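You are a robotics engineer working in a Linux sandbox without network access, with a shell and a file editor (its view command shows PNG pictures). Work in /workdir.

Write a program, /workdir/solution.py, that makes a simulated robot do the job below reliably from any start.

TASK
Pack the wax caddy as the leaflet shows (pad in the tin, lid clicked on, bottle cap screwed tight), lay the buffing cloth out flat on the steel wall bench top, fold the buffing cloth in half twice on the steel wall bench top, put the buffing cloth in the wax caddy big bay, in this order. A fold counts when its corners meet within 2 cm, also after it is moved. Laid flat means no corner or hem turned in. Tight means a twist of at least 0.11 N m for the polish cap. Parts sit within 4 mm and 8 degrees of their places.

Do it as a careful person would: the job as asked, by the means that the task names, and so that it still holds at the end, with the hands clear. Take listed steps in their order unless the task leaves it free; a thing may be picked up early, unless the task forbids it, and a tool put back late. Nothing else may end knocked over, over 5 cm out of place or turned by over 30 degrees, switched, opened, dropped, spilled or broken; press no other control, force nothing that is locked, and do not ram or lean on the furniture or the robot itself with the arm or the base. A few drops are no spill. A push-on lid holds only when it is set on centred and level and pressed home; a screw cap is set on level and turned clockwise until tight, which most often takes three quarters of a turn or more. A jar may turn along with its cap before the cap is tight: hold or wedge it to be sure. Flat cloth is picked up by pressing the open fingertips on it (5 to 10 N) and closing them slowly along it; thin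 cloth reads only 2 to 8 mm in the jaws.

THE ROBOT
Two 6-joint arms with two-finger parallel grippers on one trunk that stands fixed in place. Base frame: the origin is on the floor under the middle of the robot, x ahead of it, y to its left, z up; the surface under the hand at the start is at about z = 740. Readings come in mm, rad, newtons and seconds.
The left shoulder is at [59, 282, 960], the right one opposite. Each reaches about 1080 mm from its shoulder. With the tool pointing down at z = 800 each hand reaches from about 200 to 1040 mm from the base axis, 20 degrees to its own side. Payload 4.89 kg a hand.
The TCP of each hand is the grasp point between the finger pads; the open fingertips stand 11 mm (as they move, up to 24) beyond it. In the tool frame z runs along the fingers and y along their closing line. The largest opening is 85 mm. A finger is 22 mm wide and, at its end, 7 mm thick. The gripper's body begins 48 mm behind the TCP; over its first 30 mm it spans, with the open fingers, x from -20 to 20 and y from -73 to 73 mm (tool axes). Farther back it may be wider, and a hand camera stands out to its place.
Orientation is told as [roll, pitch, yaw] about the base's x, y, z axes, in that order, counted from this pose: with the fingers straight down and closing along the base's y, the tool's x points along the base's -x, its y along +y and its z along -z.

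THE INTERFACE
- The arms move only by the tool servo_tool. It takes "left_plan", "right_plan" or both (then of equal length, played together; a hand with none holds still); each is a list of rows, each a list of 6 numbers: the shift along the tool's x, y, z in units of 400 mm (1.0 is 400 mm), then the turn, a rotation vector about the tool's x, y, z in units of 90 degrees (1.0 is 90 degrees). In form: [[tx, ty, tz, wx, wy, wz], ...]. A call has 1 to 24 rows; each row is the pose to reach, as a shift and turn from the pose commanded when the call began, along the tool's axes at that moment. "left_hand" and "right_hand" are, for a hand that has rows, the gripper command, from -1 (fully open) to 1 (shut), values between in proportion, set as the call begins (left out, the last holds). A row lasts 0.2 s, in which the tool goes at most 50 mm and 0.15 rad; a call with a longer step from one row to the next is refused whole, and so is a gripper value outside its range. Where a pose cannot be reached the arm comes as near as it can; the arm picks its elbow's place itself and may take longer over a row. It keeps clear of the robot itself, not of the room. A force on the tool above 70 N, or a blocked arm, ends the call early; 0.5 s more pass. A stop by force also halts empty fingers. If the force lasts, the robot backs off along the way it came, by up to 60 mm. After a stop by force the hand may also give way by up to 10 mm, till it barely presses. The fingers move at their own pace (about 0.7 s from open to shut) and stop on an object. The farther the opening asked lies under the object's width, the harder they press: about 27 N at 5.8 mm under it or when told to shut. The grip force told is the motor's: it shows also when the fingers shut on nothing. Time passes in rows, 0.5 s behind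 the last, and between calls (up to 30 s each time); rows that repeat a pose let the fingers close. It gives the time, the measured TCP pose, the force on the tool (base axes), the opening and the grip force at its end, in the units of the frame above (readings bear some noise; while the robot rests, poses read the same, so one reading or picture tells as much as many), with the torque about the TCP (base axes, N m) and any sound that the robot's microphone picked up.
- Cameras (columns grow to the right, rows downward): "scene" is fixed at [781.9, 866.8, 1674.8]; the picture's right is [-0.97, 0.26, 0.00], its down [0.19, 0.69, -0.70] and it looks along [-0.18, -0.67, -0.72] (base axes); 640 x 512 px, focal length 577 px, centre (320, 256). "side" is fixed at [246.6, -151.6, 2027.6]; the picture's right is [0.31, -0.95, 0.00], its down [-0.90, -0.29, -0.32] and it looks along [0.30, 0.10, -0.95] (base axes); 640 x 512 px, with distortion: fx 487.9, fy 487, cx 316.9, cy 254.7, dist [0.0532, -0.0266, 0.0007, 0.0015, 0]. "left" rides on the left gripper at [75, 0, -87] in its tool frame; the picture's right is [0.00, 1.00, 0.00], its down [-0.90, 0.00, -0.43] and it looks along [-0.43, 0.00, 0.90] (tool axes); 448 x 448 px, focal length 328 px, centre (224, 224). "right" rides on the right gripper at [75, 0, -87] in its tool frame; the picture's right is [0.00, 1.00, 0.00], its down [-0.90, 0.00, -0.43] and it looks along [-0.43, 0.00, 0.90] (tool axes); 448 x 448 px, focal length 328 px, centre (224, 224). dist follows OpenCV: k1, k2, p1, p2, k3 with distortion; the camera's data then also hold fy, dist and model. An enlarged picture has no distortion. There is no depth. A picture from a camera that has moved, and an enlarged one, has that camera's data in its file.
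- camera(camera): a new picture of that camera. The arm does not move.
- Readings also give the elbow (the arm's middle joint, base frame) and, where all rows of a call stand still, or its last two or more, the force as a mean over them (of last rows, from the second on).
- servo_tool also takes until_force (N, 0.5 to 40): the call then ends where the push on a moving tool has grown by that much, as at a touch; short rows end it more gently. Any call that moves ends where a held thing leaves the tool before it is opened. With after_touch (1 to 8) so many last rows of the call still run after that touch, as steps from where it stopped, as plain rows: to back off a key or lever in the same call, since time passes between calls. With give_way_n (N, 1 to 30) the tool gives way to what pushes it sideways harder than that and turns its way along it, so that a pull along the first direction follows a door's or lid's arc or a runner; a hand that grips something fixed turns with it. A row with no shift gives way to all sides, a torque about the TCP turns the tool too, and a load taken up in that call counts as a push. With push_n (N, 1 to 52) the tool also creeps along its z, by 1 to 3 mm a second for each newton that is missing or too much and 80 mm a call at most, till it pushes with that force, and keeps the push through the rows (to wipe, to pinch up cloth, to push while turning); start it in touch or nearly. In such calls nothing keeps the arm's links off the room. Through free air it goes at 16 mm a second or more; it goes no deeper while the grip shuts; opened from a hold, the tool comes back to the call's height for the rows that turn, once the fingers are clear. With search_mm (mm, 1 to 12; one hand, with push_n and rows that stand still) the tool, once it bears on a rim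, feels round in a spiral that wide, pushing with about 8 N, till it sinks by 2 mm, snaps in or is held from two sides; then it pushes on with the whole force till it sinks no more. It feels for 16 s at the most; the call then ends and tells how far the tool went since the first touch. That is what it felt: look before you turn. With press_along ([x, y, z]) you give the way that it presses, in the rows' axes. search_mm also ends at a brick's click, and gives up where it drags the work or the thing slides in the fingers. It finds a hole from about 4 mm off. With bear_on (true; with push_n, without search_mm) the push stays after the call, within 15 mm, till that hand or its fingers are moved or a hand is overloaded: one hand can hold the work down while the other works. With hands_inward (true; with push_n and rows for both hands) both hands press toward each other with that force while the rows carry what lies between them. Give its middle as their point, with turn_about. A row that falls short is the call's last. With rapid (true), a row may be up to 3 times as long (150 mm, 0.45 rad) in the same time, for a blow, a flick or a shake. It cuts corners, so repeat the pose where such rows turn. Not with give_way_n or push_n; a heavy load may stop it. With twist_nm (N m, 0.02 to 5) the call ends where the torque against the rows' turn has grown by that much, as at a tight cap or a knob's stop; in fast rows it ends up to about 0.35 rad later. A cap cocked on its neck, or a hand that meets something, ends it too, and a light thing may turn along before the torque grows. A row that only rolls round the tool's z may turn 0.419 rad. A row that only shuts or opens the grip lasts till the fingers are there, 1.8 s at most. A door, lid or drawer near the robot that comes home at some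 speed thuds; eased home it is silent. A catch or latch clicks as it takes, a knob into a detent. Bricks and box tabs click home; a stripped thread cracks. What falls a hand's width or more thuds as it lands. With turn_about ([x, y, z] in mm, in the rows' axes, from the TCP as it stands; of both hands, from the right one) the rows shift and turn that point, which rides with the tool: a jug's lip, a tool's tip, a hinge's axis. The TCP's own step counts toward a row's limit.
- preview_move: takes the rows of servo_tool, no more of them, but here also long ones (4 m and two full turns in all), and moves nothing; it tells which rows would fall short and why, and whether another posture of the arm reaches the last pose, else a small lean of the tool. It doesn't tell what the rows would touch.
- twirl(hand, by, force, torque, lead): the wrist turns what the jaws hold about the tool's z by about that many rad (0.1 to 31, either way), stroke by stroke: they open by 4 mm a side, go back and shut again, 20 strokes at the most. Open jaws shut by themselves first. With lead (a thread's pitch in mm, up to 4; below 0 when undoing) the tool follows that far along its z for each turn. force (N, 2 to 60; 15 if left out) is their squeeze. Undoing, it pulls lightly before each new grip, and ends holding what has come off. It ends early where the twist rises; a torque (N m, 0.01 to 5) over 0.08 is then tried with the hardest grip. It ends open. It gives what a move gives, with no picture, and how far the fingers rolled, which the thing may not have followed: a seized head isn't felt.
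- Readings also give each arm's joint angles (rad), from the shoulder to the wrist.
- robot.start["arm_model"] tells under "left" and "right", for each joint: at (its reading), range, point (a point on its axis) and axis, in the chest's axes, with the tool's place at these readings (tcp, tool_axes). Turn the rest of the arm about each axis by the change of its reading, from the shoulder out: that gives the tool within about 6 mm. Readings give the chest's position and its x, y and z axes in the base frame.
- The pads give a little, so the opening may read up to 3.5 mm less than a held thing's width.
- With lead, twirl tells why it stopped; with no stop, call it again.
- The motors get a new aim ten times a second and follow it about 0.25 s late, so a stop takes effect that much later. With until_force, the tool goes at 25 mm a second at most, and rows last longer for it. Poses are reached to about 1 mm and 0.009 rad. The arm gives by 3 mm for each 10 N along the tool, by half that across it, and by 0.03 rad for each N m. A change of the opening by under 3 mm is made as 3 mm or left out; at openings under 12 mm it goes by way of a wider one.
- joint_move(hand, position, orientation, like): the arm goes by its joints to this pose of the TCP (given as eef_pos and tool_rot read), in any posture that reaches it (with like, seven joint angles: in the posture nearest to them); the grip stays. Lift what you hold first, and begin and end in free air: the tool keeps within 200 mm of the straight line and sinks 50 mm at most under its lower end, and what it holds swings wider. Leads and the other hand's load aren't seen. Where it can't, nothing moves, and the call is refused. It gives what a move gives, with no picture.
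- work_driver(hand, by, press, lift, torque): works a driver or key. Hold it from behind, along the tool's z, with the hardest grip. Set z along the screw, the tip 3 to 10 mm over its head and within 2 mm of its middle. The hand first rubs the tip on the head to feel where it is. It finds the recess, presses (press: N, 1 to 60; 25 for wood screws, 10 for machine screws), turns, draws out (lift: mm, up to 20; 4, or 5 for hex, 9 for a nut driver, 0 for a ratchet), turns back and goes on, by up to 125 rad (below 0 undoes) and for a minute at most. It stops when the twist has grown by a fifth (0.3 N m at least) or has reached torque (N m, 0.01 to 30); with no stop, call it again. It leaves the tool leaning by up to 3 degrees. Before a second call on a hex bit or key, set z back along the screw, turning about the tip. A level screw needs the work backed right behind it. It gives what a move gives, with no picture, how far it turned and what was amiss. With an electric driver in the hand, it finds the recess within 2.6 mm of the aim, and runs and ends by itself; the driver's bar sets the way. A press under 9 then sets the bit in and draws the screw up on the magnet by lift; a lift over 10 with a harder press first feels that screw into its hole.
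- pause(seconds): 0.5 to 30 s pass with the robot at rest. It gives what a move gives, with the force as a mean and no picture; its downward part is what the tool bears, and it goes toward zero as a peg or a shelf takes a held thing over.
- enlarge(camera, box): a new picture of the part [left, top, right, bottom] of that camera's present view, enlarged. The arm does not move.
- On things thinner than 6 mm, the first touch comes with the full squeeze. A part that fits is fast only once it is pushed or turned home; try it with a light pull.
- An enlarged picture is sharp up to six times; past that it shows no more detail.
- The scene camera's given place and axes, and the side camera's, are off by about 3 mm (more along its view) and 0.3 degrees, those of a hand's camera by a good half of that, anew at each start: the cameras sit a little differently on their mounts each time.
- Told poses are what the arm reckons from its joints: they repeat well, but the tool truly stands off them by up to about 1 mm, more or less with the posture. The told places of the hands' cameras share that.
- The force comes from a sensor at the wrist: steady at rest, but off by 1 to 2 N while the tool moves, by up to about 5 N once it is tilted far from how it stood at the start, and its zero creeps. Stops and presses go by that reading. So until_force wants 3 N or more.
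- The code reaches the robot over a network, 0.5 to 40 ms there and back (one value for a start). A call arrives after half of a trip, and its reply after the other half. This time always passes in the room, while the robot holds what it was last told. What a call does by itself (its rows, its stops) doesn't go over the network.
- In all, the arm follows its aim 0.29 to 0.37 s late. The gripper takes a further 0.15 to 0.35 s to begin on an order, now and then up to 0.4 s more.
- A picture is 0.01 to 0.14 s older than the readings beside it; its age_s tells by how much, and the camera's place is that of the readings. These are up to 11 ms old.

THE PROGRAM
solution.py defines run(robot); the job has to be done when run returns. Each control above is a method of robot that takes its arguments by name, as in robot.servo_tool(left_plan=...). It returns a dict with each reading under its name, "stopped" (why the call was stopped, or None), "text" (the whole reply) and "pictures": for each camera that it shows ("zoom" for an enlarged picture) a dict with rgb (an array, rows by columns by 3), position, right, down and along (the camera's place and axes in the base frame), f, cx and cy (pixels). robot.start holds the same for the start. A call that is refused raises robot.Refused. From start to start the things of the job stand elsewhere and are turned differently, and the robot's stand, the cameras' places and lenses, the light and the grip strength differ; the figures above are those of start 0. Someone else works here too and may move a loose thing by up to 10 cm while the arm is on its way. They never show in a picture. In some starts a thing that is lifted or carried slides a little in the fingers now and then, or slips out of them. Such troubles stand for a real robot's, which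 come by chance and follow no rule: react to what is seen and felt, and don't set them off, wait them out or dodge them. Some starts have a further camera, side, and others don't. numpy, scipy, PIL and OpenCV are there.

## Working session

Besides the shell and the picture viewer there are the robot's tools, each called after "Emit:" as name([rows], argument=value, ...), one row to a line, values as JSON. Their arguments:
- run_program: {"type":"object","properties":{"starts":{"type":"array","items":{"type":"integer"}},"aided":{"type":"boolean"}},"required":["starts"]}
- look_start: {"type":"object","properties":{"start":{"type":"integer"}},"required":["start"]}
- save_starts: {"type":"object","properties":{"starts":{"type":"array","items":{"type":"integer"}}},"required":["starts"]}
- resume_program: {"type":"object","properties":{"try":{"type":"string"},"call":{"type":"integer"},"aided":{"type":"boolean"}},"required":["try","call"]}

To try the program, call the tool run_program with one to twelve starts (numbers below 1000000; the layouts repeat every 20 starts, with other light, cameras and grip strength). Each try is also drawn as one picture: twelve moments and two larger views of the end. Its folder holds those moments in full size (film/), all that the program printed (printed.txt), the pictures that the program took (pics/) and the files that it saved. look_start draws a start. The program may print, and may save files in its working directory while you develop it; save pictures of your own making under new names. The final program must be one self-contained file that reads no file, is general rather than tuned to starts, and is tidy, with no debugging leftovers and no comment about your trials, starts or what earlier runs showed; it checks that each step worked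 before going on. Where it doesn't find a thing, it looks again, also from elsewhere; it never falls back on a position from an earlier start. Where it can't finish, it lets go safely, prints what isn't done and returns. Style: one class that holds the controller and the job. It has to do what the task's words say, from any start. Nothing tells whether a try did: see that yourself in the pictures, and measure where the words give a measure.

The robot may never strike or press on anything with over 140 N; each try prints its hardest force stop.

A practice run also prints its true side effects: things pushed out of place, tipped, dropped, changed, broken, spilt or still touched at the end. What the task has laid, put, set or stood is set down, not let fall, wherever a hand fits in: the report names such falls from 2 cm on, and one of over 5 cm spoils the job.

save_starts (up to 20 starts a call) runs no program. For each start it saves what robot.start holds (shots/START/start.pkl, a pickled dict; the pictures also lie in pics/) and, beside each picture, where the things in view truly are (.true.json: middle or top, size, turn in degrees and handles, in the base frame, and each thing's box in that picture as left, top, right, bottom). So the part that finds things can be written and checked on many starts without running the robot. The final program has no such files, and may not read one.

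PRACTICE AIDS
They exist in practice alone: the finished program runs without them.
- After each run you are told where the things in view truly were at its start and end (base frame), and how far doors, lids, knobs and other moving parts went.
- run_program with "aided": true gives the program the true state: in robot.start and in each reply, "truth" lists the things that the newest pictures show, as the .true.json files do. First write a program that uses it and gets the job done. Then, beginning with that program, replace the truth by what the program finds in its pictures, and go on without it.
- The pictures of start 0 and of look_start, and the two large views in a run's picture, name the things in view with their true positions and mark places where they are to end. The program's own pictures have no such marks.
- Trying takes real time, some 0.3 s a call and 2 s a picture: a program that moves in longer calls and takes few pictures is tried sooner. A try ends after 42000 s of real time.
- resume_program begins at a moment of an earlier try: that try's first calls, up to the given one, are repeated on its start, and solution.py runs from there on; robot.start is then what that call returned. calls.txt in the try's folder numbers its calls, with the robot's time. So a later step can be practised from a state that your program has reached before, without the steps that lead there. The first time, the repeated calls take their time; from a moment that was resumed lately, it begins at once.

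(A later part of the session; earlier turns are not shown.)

Emit:
run_program(starts=[42,43,46,45,50,53], aided=true)

```text
start 42: the program ran to its end; ended at 499 s after 348 calls; force stops 0; side effects: none; picture: runs/094_start42/film.png
truly, at the start (base frame, mm): paste wax tin middle [665.0, 128.0, 759.0], turned -11.0 degrees; polish bottle middle [497.0, 400.0, 784.0], turned 56.0 degrees; detail brush middle [474.0, 272.0, 778.0], turned 120.0 degrees; applicator pad middle [567.0, -28.0, 748.0], turned 129.0 degrees; wax tin lid middle [533.0, 161.0, 752.0], turned -38.0 degrees; polish cap middle [607.0, 279.0, 748.0], turned -63.0 degrees; buffing cloth middle [801.0, 382.0, 755.0], its own corners [[849.0, 439.0, 741.0], [905.0, 378.0, 760.0], [717.0, 321.0, 742.0], [752.0, 449.0, 741.0]], 30% lying open; steel wall bench top top [680.0, 5.0, 740.0], turned -90.0 degrees; wax caddy big bay top [691.0, -330.0, 744.0], turned -90.0 degrees; wax caddy middle [730.0, -330.0, 755.0], turned -90.0 degrees; leaflet middle [969.0, 79.0, 873.0], turned -87.0 degrees
truly, at the end (base frame, mm): paste wax tin middle [838.0, -262.0, 763.0], turned -55.0 degrees; polish bottle middle [839.0, -342.0, 788.0], turned -101.0 degrees; detail brush middle [839.0, -405.0, 782.0], turned -33.0 degrees; applicator pad middle [567.0, -28.0, 748.0], turned 129.0 degrees; wax tin lid middle [533.0, 161.0, 752.0], turned -38.0 degrees; polish cap middle [607.0, 279.0, 748.0], turned -63.0 degrees; buffing cloth middle [801.0, 382.0, 755.0], its own corners [[849.0, 439.0, 741.0], [905.0, 378.0, 760.0], [717.0, 321.0, 742.0], [752.0, 449.0, 741.0]], 30% lying open; steel wall bench top top [680.0, 5.0, 740.0], turned -90.0 degrees; wax caddy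 big bay top [691.0, -330.0, 744.0], turned -90.0 degrees; wax caddy middle [730.0, -330.0, 755.0], turned -90.0 degrees
laid tin [500.0, -256.0, 767.0] tilt 90 o 54.8 
moved tin [491.0, -229.0, 768.0] tilt 90 o 75.9 
tipped tin [491.0, -229.0, 768.0] tilt 90 o 75.9 
The tin lies on its side.
The tin lies on its side.
packed tin [839.0, -262.0, 763.0] tilt 0 o 62.0 
tipped bottle [456.0, 114.0, 759.0] tilt 90 o 0.0 
The bottle lies on its side.
packed bottle [839.0, -342.0, 788.0] tilt 0 o 44.0 
tipped brush [403.0, 26.0, 754.0] tilt 90 o 0.0 
The brush lies on its side.
packed brush [839.0, -405.0, 782.0] tilt 0 o 33.7 
['[ 113 138.1] lying tin [ 497. -225.] (array([ 491., -228.]), np.float64(4.817108735504349)) (np.float32(1.4930687), np.float32(1.2121711))\n', '[ 142 176.0] lying tin [ 494. -243.] (array([ 494., -232.]), np.float64(3.141592653589793)) (np.float32(1.248327), np.float32(1.1499033))\n', '[ 249 308.8] lying bottle [458. 108.] (array([455., 116.]), np.float64(0.8377580409572782)) (np.float32(1.5586317), np.float32(1.3024144))\n', '[ 367 445.0] lying brush [410.  42.] (array([402.,  28.]), np.float64(4.293509959906051)) (np.float32(1.6183871), np.float32(1.401866))\n']

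start 43: the program ran to its end; ended at 490 s after 342 calls; force stops 0; side effects: none; picture: runs/094_start43/film.png
truly, at the start (base frame, mm): paste wax tin middle [344.0, -13.0, 759.0], turned -151.0 degrees; polish bottle middle [374.0, 242.0, 784.0], turned -1.0 degrees; detail brush middle [645.0, 124.0, 778.0], turned -98.0 degrees; applicator pad middle [719.0, 142.0, 748.0], turned -101.0 degrees; wax tin lid middle [513.0, -6.0, 752.0], turned -98.0 degrees; polish cap middle [614.0, 341.0, 748.0], turned 8.0 degrees; buffing cloth middle [750.0, 306.0, 755.0], its own corners [[789.0, 347.0, 741.0], [849.0, 297.0, 753.0], [647.0, 235.0, 741.0], [713.0, 392.0, 741.0]], 32% lying open; steel wall bench top top [630.0, -45.0, 740.0], turned -90.0 degrees; wax caddy big bay top [641.0, -380.0, 744.0], turned -90.0 degrees; wax caddy middle [680.0, -380.0, 755.0], turned -90.0 degrees; leaflet middle [908.0, 39.0, 873.0], turned -86.0 degrees
truly, at the end (base frame, mm): paste wax tin middle [790.0, -311.0, 763.0], turned -13.0 degrees; polish bottle middle [789.0, -390.0, 788.0], turned -11.0 degrees; detail brush middle [789.0, -456.0, 782.0], turned -101.0 degrees; applicator pad middle [719.0, 142.0, 748.0], turned -101.0 degrees; wax tin lid middle [513.0, -6.0, 752.0], turned -98.0 degrees; polish cap middle [614.0, 341.0, 748.0], turned 8.0 degrees; buffing cloth middle [750.0, 306.0, 755.0], its own corners [[789.0, 347.0, 741.0], [849.0, 297.0, 753.0], [647.0, 235.0, 741.0], [713.0, 392.0, 741.0]], 32% lying open; steel wall bench top top [630.0, -45.0, 740.0], turned -90.0 degrees; wax caddy big bay top [641.0, -380.0, 744.0], turned -90.0 degrees; wax caddy middle [680.0, -380.0, 755.0], turned -90.0 degrees; wing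 nut middle [560.0, 770.0, 750.0], turned -90.0 degrees
laid tin [450.0, -305.0, 768.0] tilt 90 o 55.2 
moved tin [444.0, -146.0, 768.0] tilt 90 o 76.0 
tipped tin [432.0, 440.0, 768.0] tilt 90 o 76.0 
The tin lies on its side.
The tin lies on its side.
packed tin [790.0, -311.0, 763.0] tilt 0 o 62.4 
laid bottle [449.0, -311.0, 759.0] tilt 90 o 35.6 
moved bottle [463.0, 135.0, 759.0] tilt 90 o 58.4 
tipped bottle [463.0, 135.0, 759.0] tilt 90 o 58.4 
The bottle lies on its side.
packed bottle [789.0, -390.0, 788.0] tilt 0 o 44.8 
laid brush [450.0, -305.0, 753.0] tilt 90 o 26.4 
moved brush [443.0, -151.0, 754.0] tilt 90 o 47.6 
tipped brush [443.0, -151.0, 754.0] tilt 90 o 47.6 
The brush lies on its side.
packed brush [789.0, -456.0, 782.0] tilt 0 o 33.2 
['[ 100 118.8] lying tin [ 818. -529.] None (np.float32(0.78915155), np.float32(0.68501216))\n', '[ 103 124.2] lying tin [419. 446.] (array([434., 439.]), np.float64(4.71238898038469)) (np.float32(1.4625382), np.float32(1.1607586))\n', '[ 134 161.4] lying tin [ 815. -529.] None (np.float32(0.802564), np.float32(0.6868327))\n', '[ 137 166.0] lying tin [473. 134.] (array([457., 136.]), np.float64(1.5707963267948966)) (np.float32(1.4504673), np.float32(1.2181877))\n', '[ 249 306.2] lying bottle [467. 128.] (array([463., 136.]), np.float64(2.4085543677521746)) (np.float32(1.5746573), np.float32(1.4251174))\n', '[ 370 435.6] lying brush [ 425. -160.] (array([ 442., -151.]), np.float64(0.5235987755982988)) (np.float32(1.7976501), np.float32(1.4428914))\n']

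start 46: the program ran to its end; ended at 445 s after 327 calls; force stops 0; side effects: none; picture: runs/094_start46/film.png
truly, at the start (base frame, mm): paste wax tin middle [650.0, -6.0, 759.0], turned -145.0 degrees; polish bottle middle [304.0, 206.0, 784.0], turned -78.0 degrees; detail brush middle [589.0, 395.0, 778.0], turned 1.0 degrees; applicator pad middle [488.0, 105.0, 748.0], turned -40.0 degrees; wax tin lid middle [442.0, 279.0, 752.0], turned -15.0 degrees; polish cap middle [374.0, 361.0, 748.0], turned -137.0 degrees; buffing cloth middle [724.0, 301.0, 754.0], its own corners [[763.0, 344.0, 741.0], [825.0, 285.0, 763.0], [630.0, 220.0, 742.0], [684.0, 373.0, 741.0]], 31% lying open; steel wall bench top top [580.0, -45.0, 740.0], turned -90.0 degrees; wax caddy big bay top [591.0, -380.0, 744.0], turned -90.0 degrees; wax caddy middle [630.0, -380.0, 755.0], turned -90.0 degrees; leaflet middle [871.0, -34.0, 873.0], turned -91.0 degrees
truly, at the end (base frame, mm): paste wax tin middle [740.0, -314.0, 763.0], turned -10.0 degrees; polish bottle middle [741.0, -391.0, 788.0], turned -33.0 degrees; detail brush middle [741.0, -456.0, 782.0], turned 146.0 degrees; applicator pad middle [488.0, 105.0, 748.0], turned -40.0 degrees; wax tin lid middle [442.0, 279.0, 752.0], turned -15.0 degrees; polish cap middle [374.0, 361.0, 748.0], turned -137.0 degrees; buffing cloth middle [724.0, 301.0, 754.0], its own corners [[763.0, 344.0, 741.0], [825.0, 285.0, 763.0], [630.0, 220.0, 742.0], [684.0, 373.0, 741.0]], 31% lying open; steel wall bench top top [580.0, -45.0, 740.0], turned -90.0 degrees; wax caddy middle [630.0, -380.0, 755.0], turned -90.0 degrees; wing nut middle [510.0, 770.0, 750.0], turned -90.0 degrees; tall head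 nut middle [510.0, 830.0, 754.0], turned -90.0 degrees; air cleaner lid middle [590.0, 800.0, 746.0], turned -90.0 degrees
laid tin [402.0, -309.0, 767.0] tilt 90 o 54.9 
moved tin [530.0, -77.0, 767.0] tilt 90 o 75.9 
tipped tin [530.0, -77.0, 767.0] tilt 90 o 75.9 
The tin lies on its side.
packed tin [740.0, -314.0, 763.0] tilt 0 o 61.9 
tipped bottle [351.0, 196.0, 759.0] tilt 90 o 0.0 
The bottle lies on its side.
packed bottle [741.0, -391.0, 788.0] tilt 0 o 44.5 
tipped brush [375.0, 104.0, 754.0] tilt 90 o 0.0 
The brush lies on its side.
packed brush [741.0, -456.0, 782.0] tilt 0 o 33.5 
['[  90  98.7] lying tin [542. -89.] (array([532., -78.]), np.float64(0.8377580409572782)) (np.float32(1.2770307), np.float32(1.1012697))\n', '[ 215 252.4] lying bottle [359. 265.] (array([355., 271.]), np.float64(1.4660765716752369)) (np.float32(1.5118029), np.float32(1.302505))\n', '[ 334 389.5] lying brush [365. 118.] (array([376., 103.]), np.float64(5.340707511102648)) (np.float32(1.8706272), np.float32(1.4761426))\n']

start 45: the program ran to its end; ended at 579 s after 384 calls; force stops 0; side effects: none; picture: runs/094_start45/film.png
truly, at the start (base frame, mm): paste wax tin middle [663.0, 386.0, 759.0], turned -168.0 degrees; polish bottle middle [537.0, 373.0, 784.0], turned -19.0 degrees; detail brush middle [593.0, 313.0, 778.0], turned -116.0 degrees; applicator pad middle [796.0, -22.0, 748.0], turned -65.0 degrees; wax tin lid middle [595.0, 28.0, 752.0], turned -163.0 degrees; polish cap middle [459.0, 127.0, 748.0], turned 60.0 degrees; buffing cloth middle [824.0, 311.0, 757.0], its own corners [[868.0, 378.0, 741.0], [912.0, 295.0, 753.0], [723.0, 238.0, 742.0], [807.0, 396.0, 741.0]], 31% lying open; steel wall bench top top [680.0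, -45.0, 740.0], turned -90.0 degrees; wax caddy big bay top [691.0, -380.0, 744.0], turned -90.0 degrees; wax caddy middle [730.0, -380.0, 755.0], turned -90.0 degrees
truly, at the end (base frame, mm): paste wax tin middle [842.0, -311.0, 763.0], turned -35.0 degrees; polish bottle middle [841.0, -387.0, 788.0], turned -11.0 degrees; detail brush middle [839.0, -452.0, 782.0], turned 61.0 degrees; applicator pad middle [796.0, -22.0, 748.0], turned -65.0 degrees; wax tin lid middle [595.0, 28.0, 752.0], turned -163.0 degrees; polish cap middle [459.0, 127.0, 748.0], turned 60.0 degrees; buffing cloth middle [824.0, 311.0, 757.0], its own corners [[868.0, 378.0, 741.0], [912.0, 295.0, 753.0], [723.0, 238.0, 742.0], [807.0, 396.0, 741.0]], 31% lying open; steel wall bench top top [680.0, -45.0, 740.0], turned -90.0 degrees; wax caddy big bay top [691.0, -374.0, 744.0], turned -91.0 degrees; wax caddy middle [730.0, -375.0, 755.0], turned -91.0 degrees
laid tin [501.0, -310.0, 767.0] tilt 90 o 54.9 
moved tin [497.0, -87.0, 767.0] tilt 90 o 76.8 
tipped tin [497.0, -87.0, 767.0] tilt 90 o 76.8 
The tin lies on its side.
packed tin [842.0, -311.0, 763.0] tilt 0 o 62.1 
laid bottle [502.0, -305.0, 759.0] tilt 90 o 35.7 
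moved bottle [496.0, -86.0, 759.0] tilt 90 o 58.5 
tipped bottle [398.0, 440.0, 759.0] tilt 90 o 58.5 
The bottle lies on its side.
The bottle lies on its side.
packed bottle [841.0, -387.0, 788.0] tilt 0 o 44.7 
laid brush [501.0, -304.0, 753.0] tilt 90 o 26.7 
moved brush [497.0, -115.0, 754.0] tilt 90 o 46.8 
tipped brush [497.0, -115.0, 754.0] tilt 90 o 46.8 
The brush lies on its side.
packed brush [839.0, -452.0, 782.0] tilt 0 o 33.6 
['[ 118 124.0] lying tin [ 782. -530.] None (np.float32(0.7247354), np.float32(0.67666006))\n', '[ 121 127.9] lying tin [488. -86.] (array([499., -87.]), np.float64(4.60766922526503)) (np.float32(1.526406), np.float32(1.2419927))\n', '[ 290 326.7] lying bottle [397.6 445.6] (array([396.6, 438.6]), np.float64(4.71238898038469)) (np.float32(1.6573352), np.float32(1.4389253))\n', '[ 323 364.0] lying bottle [418.6  -1. ] (array([422.6,   5. ]), np.float64(1.5707963267948966)) (np.float32(1.6545806), np.float32(1.4327762))\n', '[ 474 522.1] lying brush [ 502.8 -136.1] (array([ 497.8, -114.1]), np.float64(1.7802358370342162)) (np.float32(1.8191309), np.float32(1.4997213))\n']

start 50: the program ran to its end; ended at 445 s after 308 calls; force stops 0; side effects: none; picture: runs/094_start50/film.png
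truly, at the start (base frame, mm): paste wax tin middle [609.0, -40.0, 759.0], turned -131.0 degrees; polish bottle middle [535.0, 363.0, 784.0], turned 156.0 degrees; detail brush middle [593.0, 415.0, 778.0], turned -92.0 degrees; applicator pad middle [482.0, 114.0, 748.0], turned 45.0 degrees; wax tin lid middle [302.0, 46.0, 752.0], turned 41.0 degrees; polish cap middle [406.0, 316.0, 748.0], turned -37.0 degrees; buffing cloth middle [716.0, 343.0, 755.0], its own corners [[739.0, 416.0, 741.0], [818.0, 358.0, 762.0], [643.0, 236.0, 741.0], [666.0, 417.0, 741.0]], 31% lying open; steel wall bench top top [580.0, -45.0, 740.0], turned -90.0 degrees; wax caddy big bay top [591.0, -380.0, 744.0], turned -90.0 degrees; leaflet middle [863.0, 0.0, 873.0], turned -84.0 degrees; wax caddy middle [630.0, -380.0, 755.0], turned -90.0 degrees
truly, at the end (base frame, mm): paste wax tin middle [739.0, -314.0, 763.0], turned -11.0 degrees; polish bottle middle [739.0, -390.0, 788.0], turned 101.0 degrees; detail brush middle [739.0, -455.0, 782.0], turned -167.0 degrees; applicator pad middle [482.0, 114.0, 748.0], turned 45.0 degrees; wax tin lid middle [302.0, 46.0, 752.0], turned 41.0 degrees; polish cap middle [406.0, 316.0, 748.0], turned -37.0 degrees; buffing cloth middle [716.0, 343.0, 755.0], its own corners [[739.0, 416.0, 741.0], [818.0, 358.0, 762.0], [643.0, 236.0, 741.0], [666.0, 417.0, 741.0]], 31% lying open; steel wall bench top top [580.0, -45.0, 740.0], turned -90.0 degrees; wax caddy big bay top [591.0, -380.0, 744.0], turned -90.0 degrees; wax caddy middle [630.0, -380.0, 755.0], turned -90.0 degrees; wing nut middle [510.0, 770.0, 750.0], turned -90.0 degrees; tall head nut middle [510.0, 830.0, 754.0], turned -90.0 degrees; air cleaner lid middle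 [590.0, 800.0, 746.0], turned -90.0 degrees
laid tin [400.0, -308.0, 767.0] tilt 90 o 54.7 
moved tin [453.0, -106.0, 767.0] tilt 90 o 76.0 
tipped tin [453.0, -106.0, 767.0] tilt 90 o 76.0 
The tin lies on its side.
packed tin [739.0, -314.0, 763.0] tilt 0 o 61.9 
tipped bottle [639.0, -18.0, 759.0] tilt 90 o 0.0 
The bottle lies on its side.
packed bottle [739.0, -390.0, 788.0] tilt 0 o 44.3 
tipped brush [626.0, -9.0, 754.0] tilt 90 o 0.0 
The brush lies on its side.
packed brush [739.0, -455.0, 782.0] tilt 0 o 32.8 
['[  91  98.2] lying tin [ 455. -125.] (array([ 454., -107.]), np.float64(6.178465552059927)) (np.float32(1.296181), np.float32(1.0600207))\n', '[ 210 246.4] lying bottle [644. -11.] (array([639., -17.]), np.float64(5.654866776461628)) (np.float32(1.5333745), np.float32(1.3456485))\n', '[ 328 386.5] lying brush [616.   1.] (array([627.,  -9.]), np.float64(5.654866776461628)) (np.float32(1.7593622), np.float32(1.3829436))\n']

start 53: the program ran to its end; ended at 541 s after 358 calls; force stops 0; side effects: none; picture: runs/094_start53/film.png
truly, at the start (base frame, mm): paste wax tin middle [456.0, -11.0, 759.0], turned -91.0 degrees; polish bottle middle [615.0, 4.0, 784.0], turned -109.0 degrees; detail brush middle [616.0, 484.0, 778.0], turned 80.0 degrees; applicator pad middle [602.0, 265.0, 748.0], turned -20.0 degrees; wax tin lid middle [512.0, 79.0, 752.0], turned 156.0 degrees; polish cap middle [733.0, 83.0, 748.0], turned 71.0 degrees; buffing cloth middle [810.0, 313.0, 755.0], its own corners [[852.0, 398.0, 741.0], [908.0, 325.0, 759.0], [739.0, 238.0, 741.0], [780.0, 383.0, 742.0]], 30% lying open; steel wall bench top top [680.0, -45.0, 740.0], turned -90.0 degrees; wax caddy big bay top [691.0, -380.0, 744.0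], turned -90.0 degrees; wax caddy middle [730.0, -380.0, 755.0], turned -90.0 degrees; leaflet middle [934.0, -34.0, 873.0], turned -92.0 degrees
truly, at the end (base frame, mm): paste wax tin middle [839.0, -314.0, 763.0], turned 34.0 degrees; polish bottle middle [838.0, -393.0, 788.0], turned 99.0 degrees; detail brush middle [838.0, -457.0, 782.0], turned 82.0 degrees; applicator pad middle [602.0, 265.0, 748.0], turned -20.0 degrees; wax tin lid middle [512.0, 79.0, 752.0], turned 156.0 degrees; polish cap middle [733.0, 83.0, 748.0], turned 71.0 degrees; buffing cloth middle [810.0, 313.0, 755.0], its own corners [[852.0, 398.0, 741.0], [908.0, 325.0, 759.0], [739.0, 238.0, 741.0], [780.0, 383.0, 742.0]], 30% lying open; steel wall bench top top [680.0, -45.0, 740.0], turned -90.0 degrees; wax caddy big bay top [689.0, -382.0, 744.0], turned -90.0 degrees; wax caddy middle [728.0, -382.0, 755.0], turned -90.0 degrees
laid tin [500.0, -312.0, 767.0] tilt 90 o 54.7 
moved tin [511.0, -90.0, 767.0] tilt 90 o 76.1 
tipped tin [511.0, -90.0, 767.0] tilt 90 o 76.1 
The tin lies on its side.
packed tin [839.0, -314.0, 763.0] tilt 0 o 61.9 
laid bottle [500.0, -307.0, 759.0] tilt 90 o 36.5 
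moved bottle [553.0, -59.0, 759.0] tilt 90 o 58.1 
tipped bottle [553.0, -59.0, 759.0] tilt 90 o 58.1 
The bottle lies on its side.
packed bottle [838.0, -393.0, 788.0] tilt 0 o 44.4 
laid brush [499.0, -314.0, 753.0] tilt 90 o 26.4 
moved brush [555.0, -61.0, 753.0] tilt 90 o 46.8 
tipped brush [398.0, 439.0, 753.0] tilt 90 o 46.8 
The brush lies on its side.
The brush lies on its side.
packed brush [838.0, -457.0, 782.0] tilt 0 o 32.4 
['[  94 102.1] lying tin [ 771. -512.] None (np.float32(0.73379004), np.float32(0.6985945))\n', '[  97 105.7] lying tin [ 519. -101.] (array([508., -90.]), np.float64(4.1887902047863905)) (np.float32(1.0624518), np.float32(0.84657097))\n', "[ 143 162.2]   !STOP ['insert', 'pack', 'run', '<module>', '_run_code'] stopped in row 2 (right hand): it sank and bears again, or is held from two sides; the commanded pose is now the measured one []\n", '[ 218 254.0] lying bottle [643. -40.] (array([645., -51.]), np.float64(5.550147021341968)) (np.float32(1.5295885), np.float32(1.3232474))\n', '[ 387 442.7] lying brush [397. 422.] (array([397., 439.]), np.float64(1.5707963267948966)) (np.float32(1.8009155), np.float32(1.409163))\n', '[ 421 480.6] lying brush [409. -13.] (array([411., -33.]), np.float64(4.71238898038469)) (np.float32(1.7682834), np.float32(1.4294236))\n']
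```

```bash
cd /workdir && ls && wc -l src/* && cat mk.sh
```

```text
__pycache__
chain.py
cv1.py
ear.py
exp.py
exps
fl.py
lay.py
lg.py
lr.py
m1.png
m2.png
m3.png
mk.sh
mock.py
mock2.py
mock3.py
mock4.py
mock5.py
montage.py
off.py
pics
rel.sh
runs
sf.py
shots
show_truth.py
solution.py
src
st.py
st2.py
start0
t_corner.py
t_fit.py
t_fit2.py
t_flat.py
t_flat2.py
t_survey.py
tf.py
tools.py
v
variants.txt
vg.py
vh.py
vs.py
   73 src/00_head.py
  202 src/10_motion.py
   82 src/20_camera.py
  195 src/30_scene.py
  360 src/40_pack.py
  170 src/50_outline.py
  337 src/60_cloth.py
  185 src/70_fold.py
   27 src/90_main.py
   84 src/dev.py
 1715 total
#!/bin/bash
cd /workdir
if [ -n "$1" ]; then cat src/[0-8]*.py src/dev.py $1 > solution.py; else cat src/[0-9]*.py | grep -v '# dev$' > solution.py; fi
python3 -m py_compile solution.py && date
```

```bash
cd /workdir && cat src/00_head* src/10_motion* src/20_camera*
```

```text
from collections import namedtuple

import cv2
import numpy as np
from scipy import ndimage
from scipy.optimize import least_squares
from scipy.signal import find_peaks
from scipy.spatial.transform import Rotation

HANDS = ("left", "right")
OTHER = {"left": "right", "right": "left"}
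SIDE = {"left": 1, "right": -1}
ARM_BASE = {"left": np.array([60.0, 420.0]), "right": np.array([60.0, -420.0])}
PARKED = {"left": (400.0, 540.0), "right": (400.0, -390.0)}
SHOULDER = 960.0
REACH = 800.0
DOWN = np.diag([-1.0, 1.0, -1.0])
LENS = np.array([75.0, 0.0, -87.0])
TABLE = 740.0
QUARTER = np.pi / 2

# bite: how high over its foot the fingertips take a part. well, mouth, seat: where it goes,
# the height at which its foot enters and the height at which it rests. yaw: of the hand there.
Part = namedtuple("Part", "width height bite well mouth seat yaw")
PARTS = {
    "tin": Part(56, 38, 21, "big well", 760, 744, 0.8),
    "pad": Part(44, 16, 6.5, "big well", 782, 778, 0.8),
    "lid": Part(58, 24, 8, "big well", 782, 775.5, 0.8),
    "bottle": Part(38, 89, 40, "middle well", 760, 744, -QUARTER),
    "cap": Part(25, 17, 4, "middle well", 833, 827, 2.55),
    "brush": Part(27, 76, 32, "small well", 760, 744, -QUARTER),
}
# What a thing shows from above: a circle's radius, the colour in it, and its depth under the top.
CIRCLES = {
    "tin": (26, "yellow", 0), "pad": (21.7, "orange", 0), "filled tin": (26, "orange", 0), "lid": (28.5, "dark", 0),
    "bottle": (18.6, "white", 19), "cap": (12.3, "green", 0), "brush": (12.7, "dark", 6),
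    "big well": (29, "bluish", 0), "middle well": (20.2, "bluish", 0), "small well": (14.2, "bluish", 0),
}
# What a tall part shows when it lies on its side: a band's colour and ends, and the part's radius along its axis.
Side = namedtuple("Side", "colour band stations radii")
SIDES = {
    "tin": Side("amber", (-16, 9), (-20, 10, 11, 20), (28, 28, 26, 26)),
    "bottle": Side("green", (-27, 19), (-46, 20, 34, 45), (19, 19, 9, 9)),
    "brush": Side("orange", (-39, 5), (-39, 14, 32, 39), (13.5, 13.5, 12.5, 8)),
}
# Places in the caddy, from its middle, along its long side and to the left of that.
CADDY = {"big well": (110, 67), "middle well": (110, -10.5), "small well": (110, -75), "bay": (-39, 0)}

EDGE = 401.0  # from the middle of the bay to the near edge of the bench

CLOTH = 297.0
DIAGONALS = np.array([[1, 1], [-1, 1], [-1, -1], [1, -1]]) / np.sqrt(2)
PINCH = 36.0
# The jaws read less than the first with one ply of cloth in them, and more than the second with four.
TWO_PLIES = (2.15, 3.35)
# How far a hand leans when it lays a hem down, and when it runs a finger under one.
STEEP, SLANT = 0.87, 0.8
INSET = 19.0  # from the open corner to the left fingertips that lay the hem down in the second fold
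ROUNDS = 50  # how often the cloth is looked at and worked before laying it flat is given up
STAGGERS = (18, 18, 20, 20, 20)  # how far apart the folded corners may lie, for each attempt at folding
# A point of the cloth's outline. legs: the ways along the outline from it, anticlockwise and clockwise.
Corner = namedtuple("Corner", "xy legs inward index doubt")
# One of the four tips of the nearly flat cloth. xy: where it belongs. flaw: how far it falls short or stands up.
Tip = namedtuple("Tip", "xy blunt flaw")
# The flat or folded cloth: the middles of its left, near, right and far side, its size and its corners' stagger.
Square = namedtuple("Square", "middles size stagger")
# Where a hand can pinch the outline. onward: the way along it toward the other hand.
Hold = namedtuple("Hold", "xy onward doubt at_corner")


class Unfinished(Exception):
    """A step could not be done."""


class WaxKitJob:
    """Controller and job. A pose is [x, y, z, roll, pitch, yaw] in the base frame (mm, rad)."""

    def __init__(self, robot):
        self.robot = robot
        self.state = dict(robot.start)
        self.loose = {}
        self.packed = []
        self.caddy = {}
        self.leaflet = None
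        self.cloth = None
        self.work = None
        self.lays = 0  # from a whole hem
        self.vain = 0  # lays in a row that left the cloth doubled
        self.hung = False  # from a free corner
        self.lens_error = {hand: np.zeros(2) for hand in HANDS}

    # ------------------------------------------------------------------ readings

    def note(self, reply):
        self.state.update(reply)
        return reply

    def pose(self, hand):
        """The measured pose, its yaw counted within the range of the last joint."""
        roll, pitch, yaw = self.state[hand + "_tool_rot"]
        joints = self.state[hand + "_joint angles"]
        roughly = SIDE[hand] * (joints[-1] - joints[0])
        return np.array([*self.state[hand + "_eef_pos"], roll, pitch, roughly + self.wrap(yaw - roughly)])

    def fingertips(self, hand):
        pose = self.pose(hand)
        return pose[:3] + self.tip(0) * self.axes(pose)[:, 2]

    def force(self, hand):
        return np.array(self.state[hand + "_contact_force"])

    def opening(self, hand):
        return self.state[hand + "_opening"]

    # ------------------------------------------------------------------ geometry

    @staticmethod
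    def wrap(angle, period=2 * np.pi):
        return (angle + period / 2) % period - period / 2

    @staticmethod
    def unit(vector):
        return np.asarray(vector, float) / max(np.linalg.norm(vector), 1e-9)

    @staticmethod
    def turned(vectors, angle):
        return np.asarray(vectors, float) @ [[np.cos(angle), np.sin(angle)], [-np.sin(angle), np.cos(angle)]]

    @staticmethod
    def bearing(vector):
        return np.arctan2(vector[1], vector[0])

    @staticmethod
    def axes(pose):
        return Rotation.from_euler("xyz", pose[3:]).as_matrix() @ DOWN

    @staticmethod
    def at(xy, z, yaw):
        return np.array([xy[0], xy[1], z, 0.0, 0.0, yaw])

    @staticmethod
    def tip(opening):
        """How far the fingertips stand beyond the TCP at this opening."""
        return 24.3 - 57.15 + np.sqrt(57.15 ** 2 - (opening / 2 - 6) ** 2)

    @staticmethod
    def heading(hand, xy):
        """The yaw at which the last joint is in the middle of its range when the hand is at xy."""
        ray = np.asarray(xy[:2]) - ARM_BASE[hand]
        return np.arctan2(ray[1], ray[0]) + SIDE[hand] * np.arcsin(min(1.0, 134 / np.linalg.norm(ray)))

    @staticmethod
    def stretch(hand, xy):
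        return np.linalg.norm(np.asarray(xy[:2]) - ARM_BASE[hand])

    def span(self, hand, pose):
        """How far the end of the forearm is from the shoulder in this pose; the straight arm spans 817 mm."""
        fingers = self.axes(pose)[:, 2]
        wrist = pose[:3] - 242 * fingers
        across = np.array([*self.turned([0, 1], self.heading(hand, wrist)), 0])
        arm = wrist - 100 * self.unit(np.cross(fingers, across)) - [*ARM_BASE[hand], SHOULDER]
        return np.linalg.norm(arm - (arm @ across) * across)

    def reachable(self, hand, pose):
        """The pose, drawn toward the arm's base if it lies too far out, and ahead if it folds the arm too tight."""
        pose = np.array(pose, float)
        while self.span(hand, pose) > 800:
            pose[:2] += 3 * self.unit(ARM_BASE[hand] - pose[:2])
        while self.span(hand, pose) < 155:
            pose[0] += 2
        return pose

    def arrived(self, poses, within):
        return all(np.linalg.norm((self.pose(hand) - pose)[:3]) < within for hand, pose in poses.items())

    # -------------------------------------------------------------------- motion

    def play(self, tracks, grips=None, slips=3, **options):
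        """Runs equally long lists of poses, one for each hand that moves; goes on after so many slips from a hand."""
        for hand, width in (grips or {}).items():
            options[hand + "_hand"] = float(np.clip(1 - width / 42.5, -1, 1))
        done, total = 0, len(next(iter(tracks.values())))
        while True:
            starts = {hand: self.pose(hand) for hand in tracks}
            count = min(24, total - done)
            while count > 1 and any(abs(t[done + count - 1][5] - starts[h][5]) > 3.0 for h, t in tracks.items()):
                count -= 1
            for hand, track in tracks.items():
                back = self.axes(starts[hand]).T
                options[hand + "_plan"] = [
                    [*map(float, back @ (pose[:3] - starts[hand][:3]) / 400),
                     *map(float, Rotation.from_matrix(back @ self.axes(pose)).as_rotvec() / QUARTER)]
                    for pose in track[done:done + count]]
            reply = self.note(self.robot.servo_tool(**options))
            if slips and "left the tool" in (reply["stopped"] or ""):
                self.say("slip stop")  # dev
                slips -= 1
                misses = [np.array(track[done:done + count]) - self.pose(hand) for hand, track in tracks.items()]
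                done += int(np.linalg.norm(np.array(misses)[..., :3], axis=2).sum(0).argmin())
            elif done + count == total or reply["stopped"]:
                return reply
            else:
                done += count
            tracks = self.bridged(tracks, done, options.get("rapid", False))
            total = len(next(iter(tracks.values())))

    def bridged(self, tracks, done, rapid):
        """The tracks with rows added where a hand lags too far behind its next row."""
        rows = self.between({h: self.pose(h) for h in tracks}, {h: t[done] for h, t in tracks.items()},
                            140 if rapid else 48, 0.42 if rapid else 0.14)
        return {hand: track[:done] + rows[hand] + track[done + 1:] for hand, track in tracks.items()}

    @staticmethod
    def between(starts, ends, step, turn):
        count = max(max(np.linalg.norm((ends[h] - starts[h])[:3]) / step,
                        np.linalg.norm((ends[h] - starts[h])[3:]) / turn) for h in starts)
        count = max(1, int(np.ceil(count)))
        return {h: list(np.linspace(starts[h], ends[h], count + 1)[1:]) for h in starts}

    def follow(self, paths, step=45.0, turn=0.14, hold=0, grips=None, **options):
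        """Moves one or both hands through their waypoints in straight lines."""
        tracks = {hand: [] for hand in paths}
        last = {hand: self.pose(hand) for hand in paths}
        for index in range(max(map(len, paths.values()))):
            ends = {hand: self.reachable(hand, path[min(index, len(path) - 1)]) for hand, path in paths.items()}
            for hand, rows in self.between(last, ends, step, turn).items():
                tracks[hand] += rows
            last = ends
        return self.play({h: t + [t[-1]] * hold for h, t in tracks.items()}, grips, **options)

    def move(self, hand, *poses, grip=None, **options):
        return self.follow({hand: poses}, grips=None if grip is None else {hand: grip}, **options)

    def fly(self, paths, grips=None):
        """A brisk move of empty hands through free air."""
        return self.follow(paths, step=90.0, turn=0.36, hold=1, grips=grips, rapid=True)

    def stand(self, grips, rows=1, **options):
        """Sets the grip of hands that stand still."""
        return self.play({hand: [self.pose(hand)] * rows for hand in grips}, grips, **options)

    def raised(self, hand, z):
        pose = self.pose(hand)
        pose[2] = max(pose[2], z)
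        return pose

    def detour(self, hand, goal, z):
        """Waypoints up to height z, round the leaflet and on to the goal."""
        start = self.raised(hand, z)
        over = np.array([*goal[:2], max(z, goal[2]), *goal[3:]])
        way = [start, over, goal]
        if self.leaflet is not None and abs(start[1] - goal[1]) > 30:
            front, (right, left) = self.leaflet[:, 0].min() - 75, self.leaflet[:, 1]
            if min(start[1], goal[1]) < left + 100 and max(start[1], goal[1]) > right - 100:
                way[1:1] = [np.array([min(pose[0], front), *pose[1:]]) for pose in (start, over)]
        kept = [self.pose(hand)]
        for pose in way[:-1]:
            if min(np.abs(pose - other).max() for other in (kept[-1], goal)) > 3:
                kept.append(pose)
        return kept[1:] + [goal]

    def travel(self, hand, goal, grip=None):
        """Takes an empty hand over everything that stands on the bench."""
        self.fly({hand: self.detour(hand, goal, 890)}, None if grip is None else {hand: grip})

    def park(self, hand):
        """Takes a hand out of the other one's way; if it does not get there, it first straightens up."""
        goal = self.at(PARKED[hand], 1040, 0.0)
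        for attempt in range(3):
            if self.arrived({hand: goal}, 20):
                return
            if attempt:
                x, y, z, *_, yaw = self.raised(hand, 890)
                self.move(hand, self.at((max(x, 420), y), z, yaw), step=25)
            self.move(hand, *self.detour(hand, goal, 890), step=55, turn=0.3, hold=1, rapid=True)

    # ------------------------------------------------------------------- cameras

    def picture(self, hand, around=None, half=None):
        """A hand camera's whole view, the open fingers blanked; or half (mm) each side of a point, enlarged."""
        if around is None:
            pic = self.note(self.robot.camera(camera=hand))["pictures"][hand]
            image = pic["rgb"].astype(np.float32)
            image[262:, :125] = image[262:, 325:] = image[425:] = np.nan
            return {**pic, "image": image}
        pose = self.pose(hand)
        axes = self.axes(pose)
        lens = {"position": pose[:3] + axes @ LENS, "right": axes[:, 1], "down": axes @ [-0.902, 0, -0.431],
                "along": axes @ [-0.431, 0, 0.902], "f": 328, "cx": 224, "cy": 224}
        size = np.clip(half * 328 / ((np.asarray(around) - lens["position"]) @ lens["along"]), 38, 223)
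        middle = np.clip(self.project(lens, around), size, 448 - size)
        box = [int(round(edge)) for edge in (*(middle - size), *(middle + size))]
        pic = self.note(self.robot.enlarge(camera=hand, box=box))["pictures"]["zoom"]
        return {**pic, "image": pic["rgb"].astype(np.float32)}

    def eye(self, xy, height, offset=(0, 0), yaw=0.0):
        """The pose in which the camera, so high over the bench and so far aside, sees xy clear of the fingers."""
        pose = np.array([0, 0, 0, -np.arctan2(offset[1], height), 0.235 + np.arctan2(offset[0], height), yaw])
        pose[:3] = [*(xy + self.turned(offset, yaw)), TABLE + height] - self.axes(pose) @ LENS
        return pose

    def vantage(self, hand, xy, height, offset=(0, 0)):
        """Like eye, but from as much nearer to the arm's base as its reach needs."""
        while self.span(hand, self.eye(xy, height, offset)) > 790 and np.linalg.norm(offset) < 400:
            offset = offset + 10 * self.unit(ARM_BASE[hand] - xy - offset)
        return self.eye(xy, height, offset)

    def overhead(self, xy, z, yaw):
        """The upright pose in which the camera stands over a point of the level z."""
        return self.at(xy + self.turned([LENS[0] - 10, 0], yaw), z + 190 + LENS[2], yaw)

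    @staticmethod
    def project(pic, points):
        """Pixel coordinates (column, row) of points of the base frame."""
        ray = np.asarray(points, float) - pic["position"]
        depth = np.maximum(ray @ pic["along"], 1e-3)
        return np.stack([pic["cx"] + pic["f"] * (ray @ pic["right"]) / depth,
                         pic["cy"] + pic["f"] * (ray @ pic["down"]) / depth], -1) - 0.5

    @staticmethod
    def grid(low, high, pitch):
        return np.moveaxis(np.mgrid[low[0]:high[0]:pitch, low[1]:high[1]:pitch], 0, -1)

    def sample(self, pic, points, z):
        """The colours at these points of the level z; NaN where the picture does not show them."""
        pixels = self.project(pic, np.concatenate([points, np.full((*points.shape[:-1], 1), z)], -1))
        return cv2.remap(pic["image"], pixels.astype(np.float32), None, cv2.INTER_LINEAR, borderValue=[np.nan] * 3)

    @staticmethod
    def tint(colours, name):
        """How clearly colours are of this kind: 0.5 is the border, 0 and 1 are sure."""
        red, green, blue = np.moveaxis(colours, -1, 0)
        top = np.maximum(np.maximum(red, green), blue) + 10
        excess = {
            "yellow": lambda: np.minimum(np.minimum(red, green) - blue - 0.18 * top, green - 0.7 * red) / top,
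            "orange": lambda: np.minimum(red - blue - 0.45 * top, 0.75 * red - green) / top,
            "amber": lambda: np.minimum(red - blue - 0.36 * top, 0.85 * red - green) / top,
            "green": lambda: (green - np.maximum(red, blue)) / top - 0.08,
            "blue": lambda: np.minimum(blue - red - 0.2 * top, green - red) / top,
            "purple": lambda: (np.minimum(red, blue) - green) * 3 / (red + green + blue + 30) - 0.17,
            "bluish": lambda: (blue - red) / top + 0.02,
            "dark": lambda: np.minimum((150 - top) / 400, np.minimum(red - green, red - blue) / top + 0.15),
            "white": lambda: np.minimum((top - 125) / 400, np.minimum(red, blue) / top - 0.54),
        }[name]()
        return np.clip(0.5 + 5 * excess, 0, 1)

    @staticmethod
    def mean_seen(layers, fewest=1):
        """The mean over the views that show a point; 0 where too few of them do."""
        seen = np.isfinite(layers).sum(0)
        return np.nansum(layers, 0) / np.maximum(seen, 1) * (seen >= fewest)

    @staticmethod
    def outline(mask):
        """The border of the largest patch of a mask, as array indices."""
        borders = cv2.findContours(mask.astype(np.uint8), cv2.RETR_EXTERNAL, cv2.CHAIN_APPROX_NONE)[0]
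        return max(borders, key=cv2.contourArea)[:, 0, ::-1] if borders else np.zeros((0, 2), int)
```

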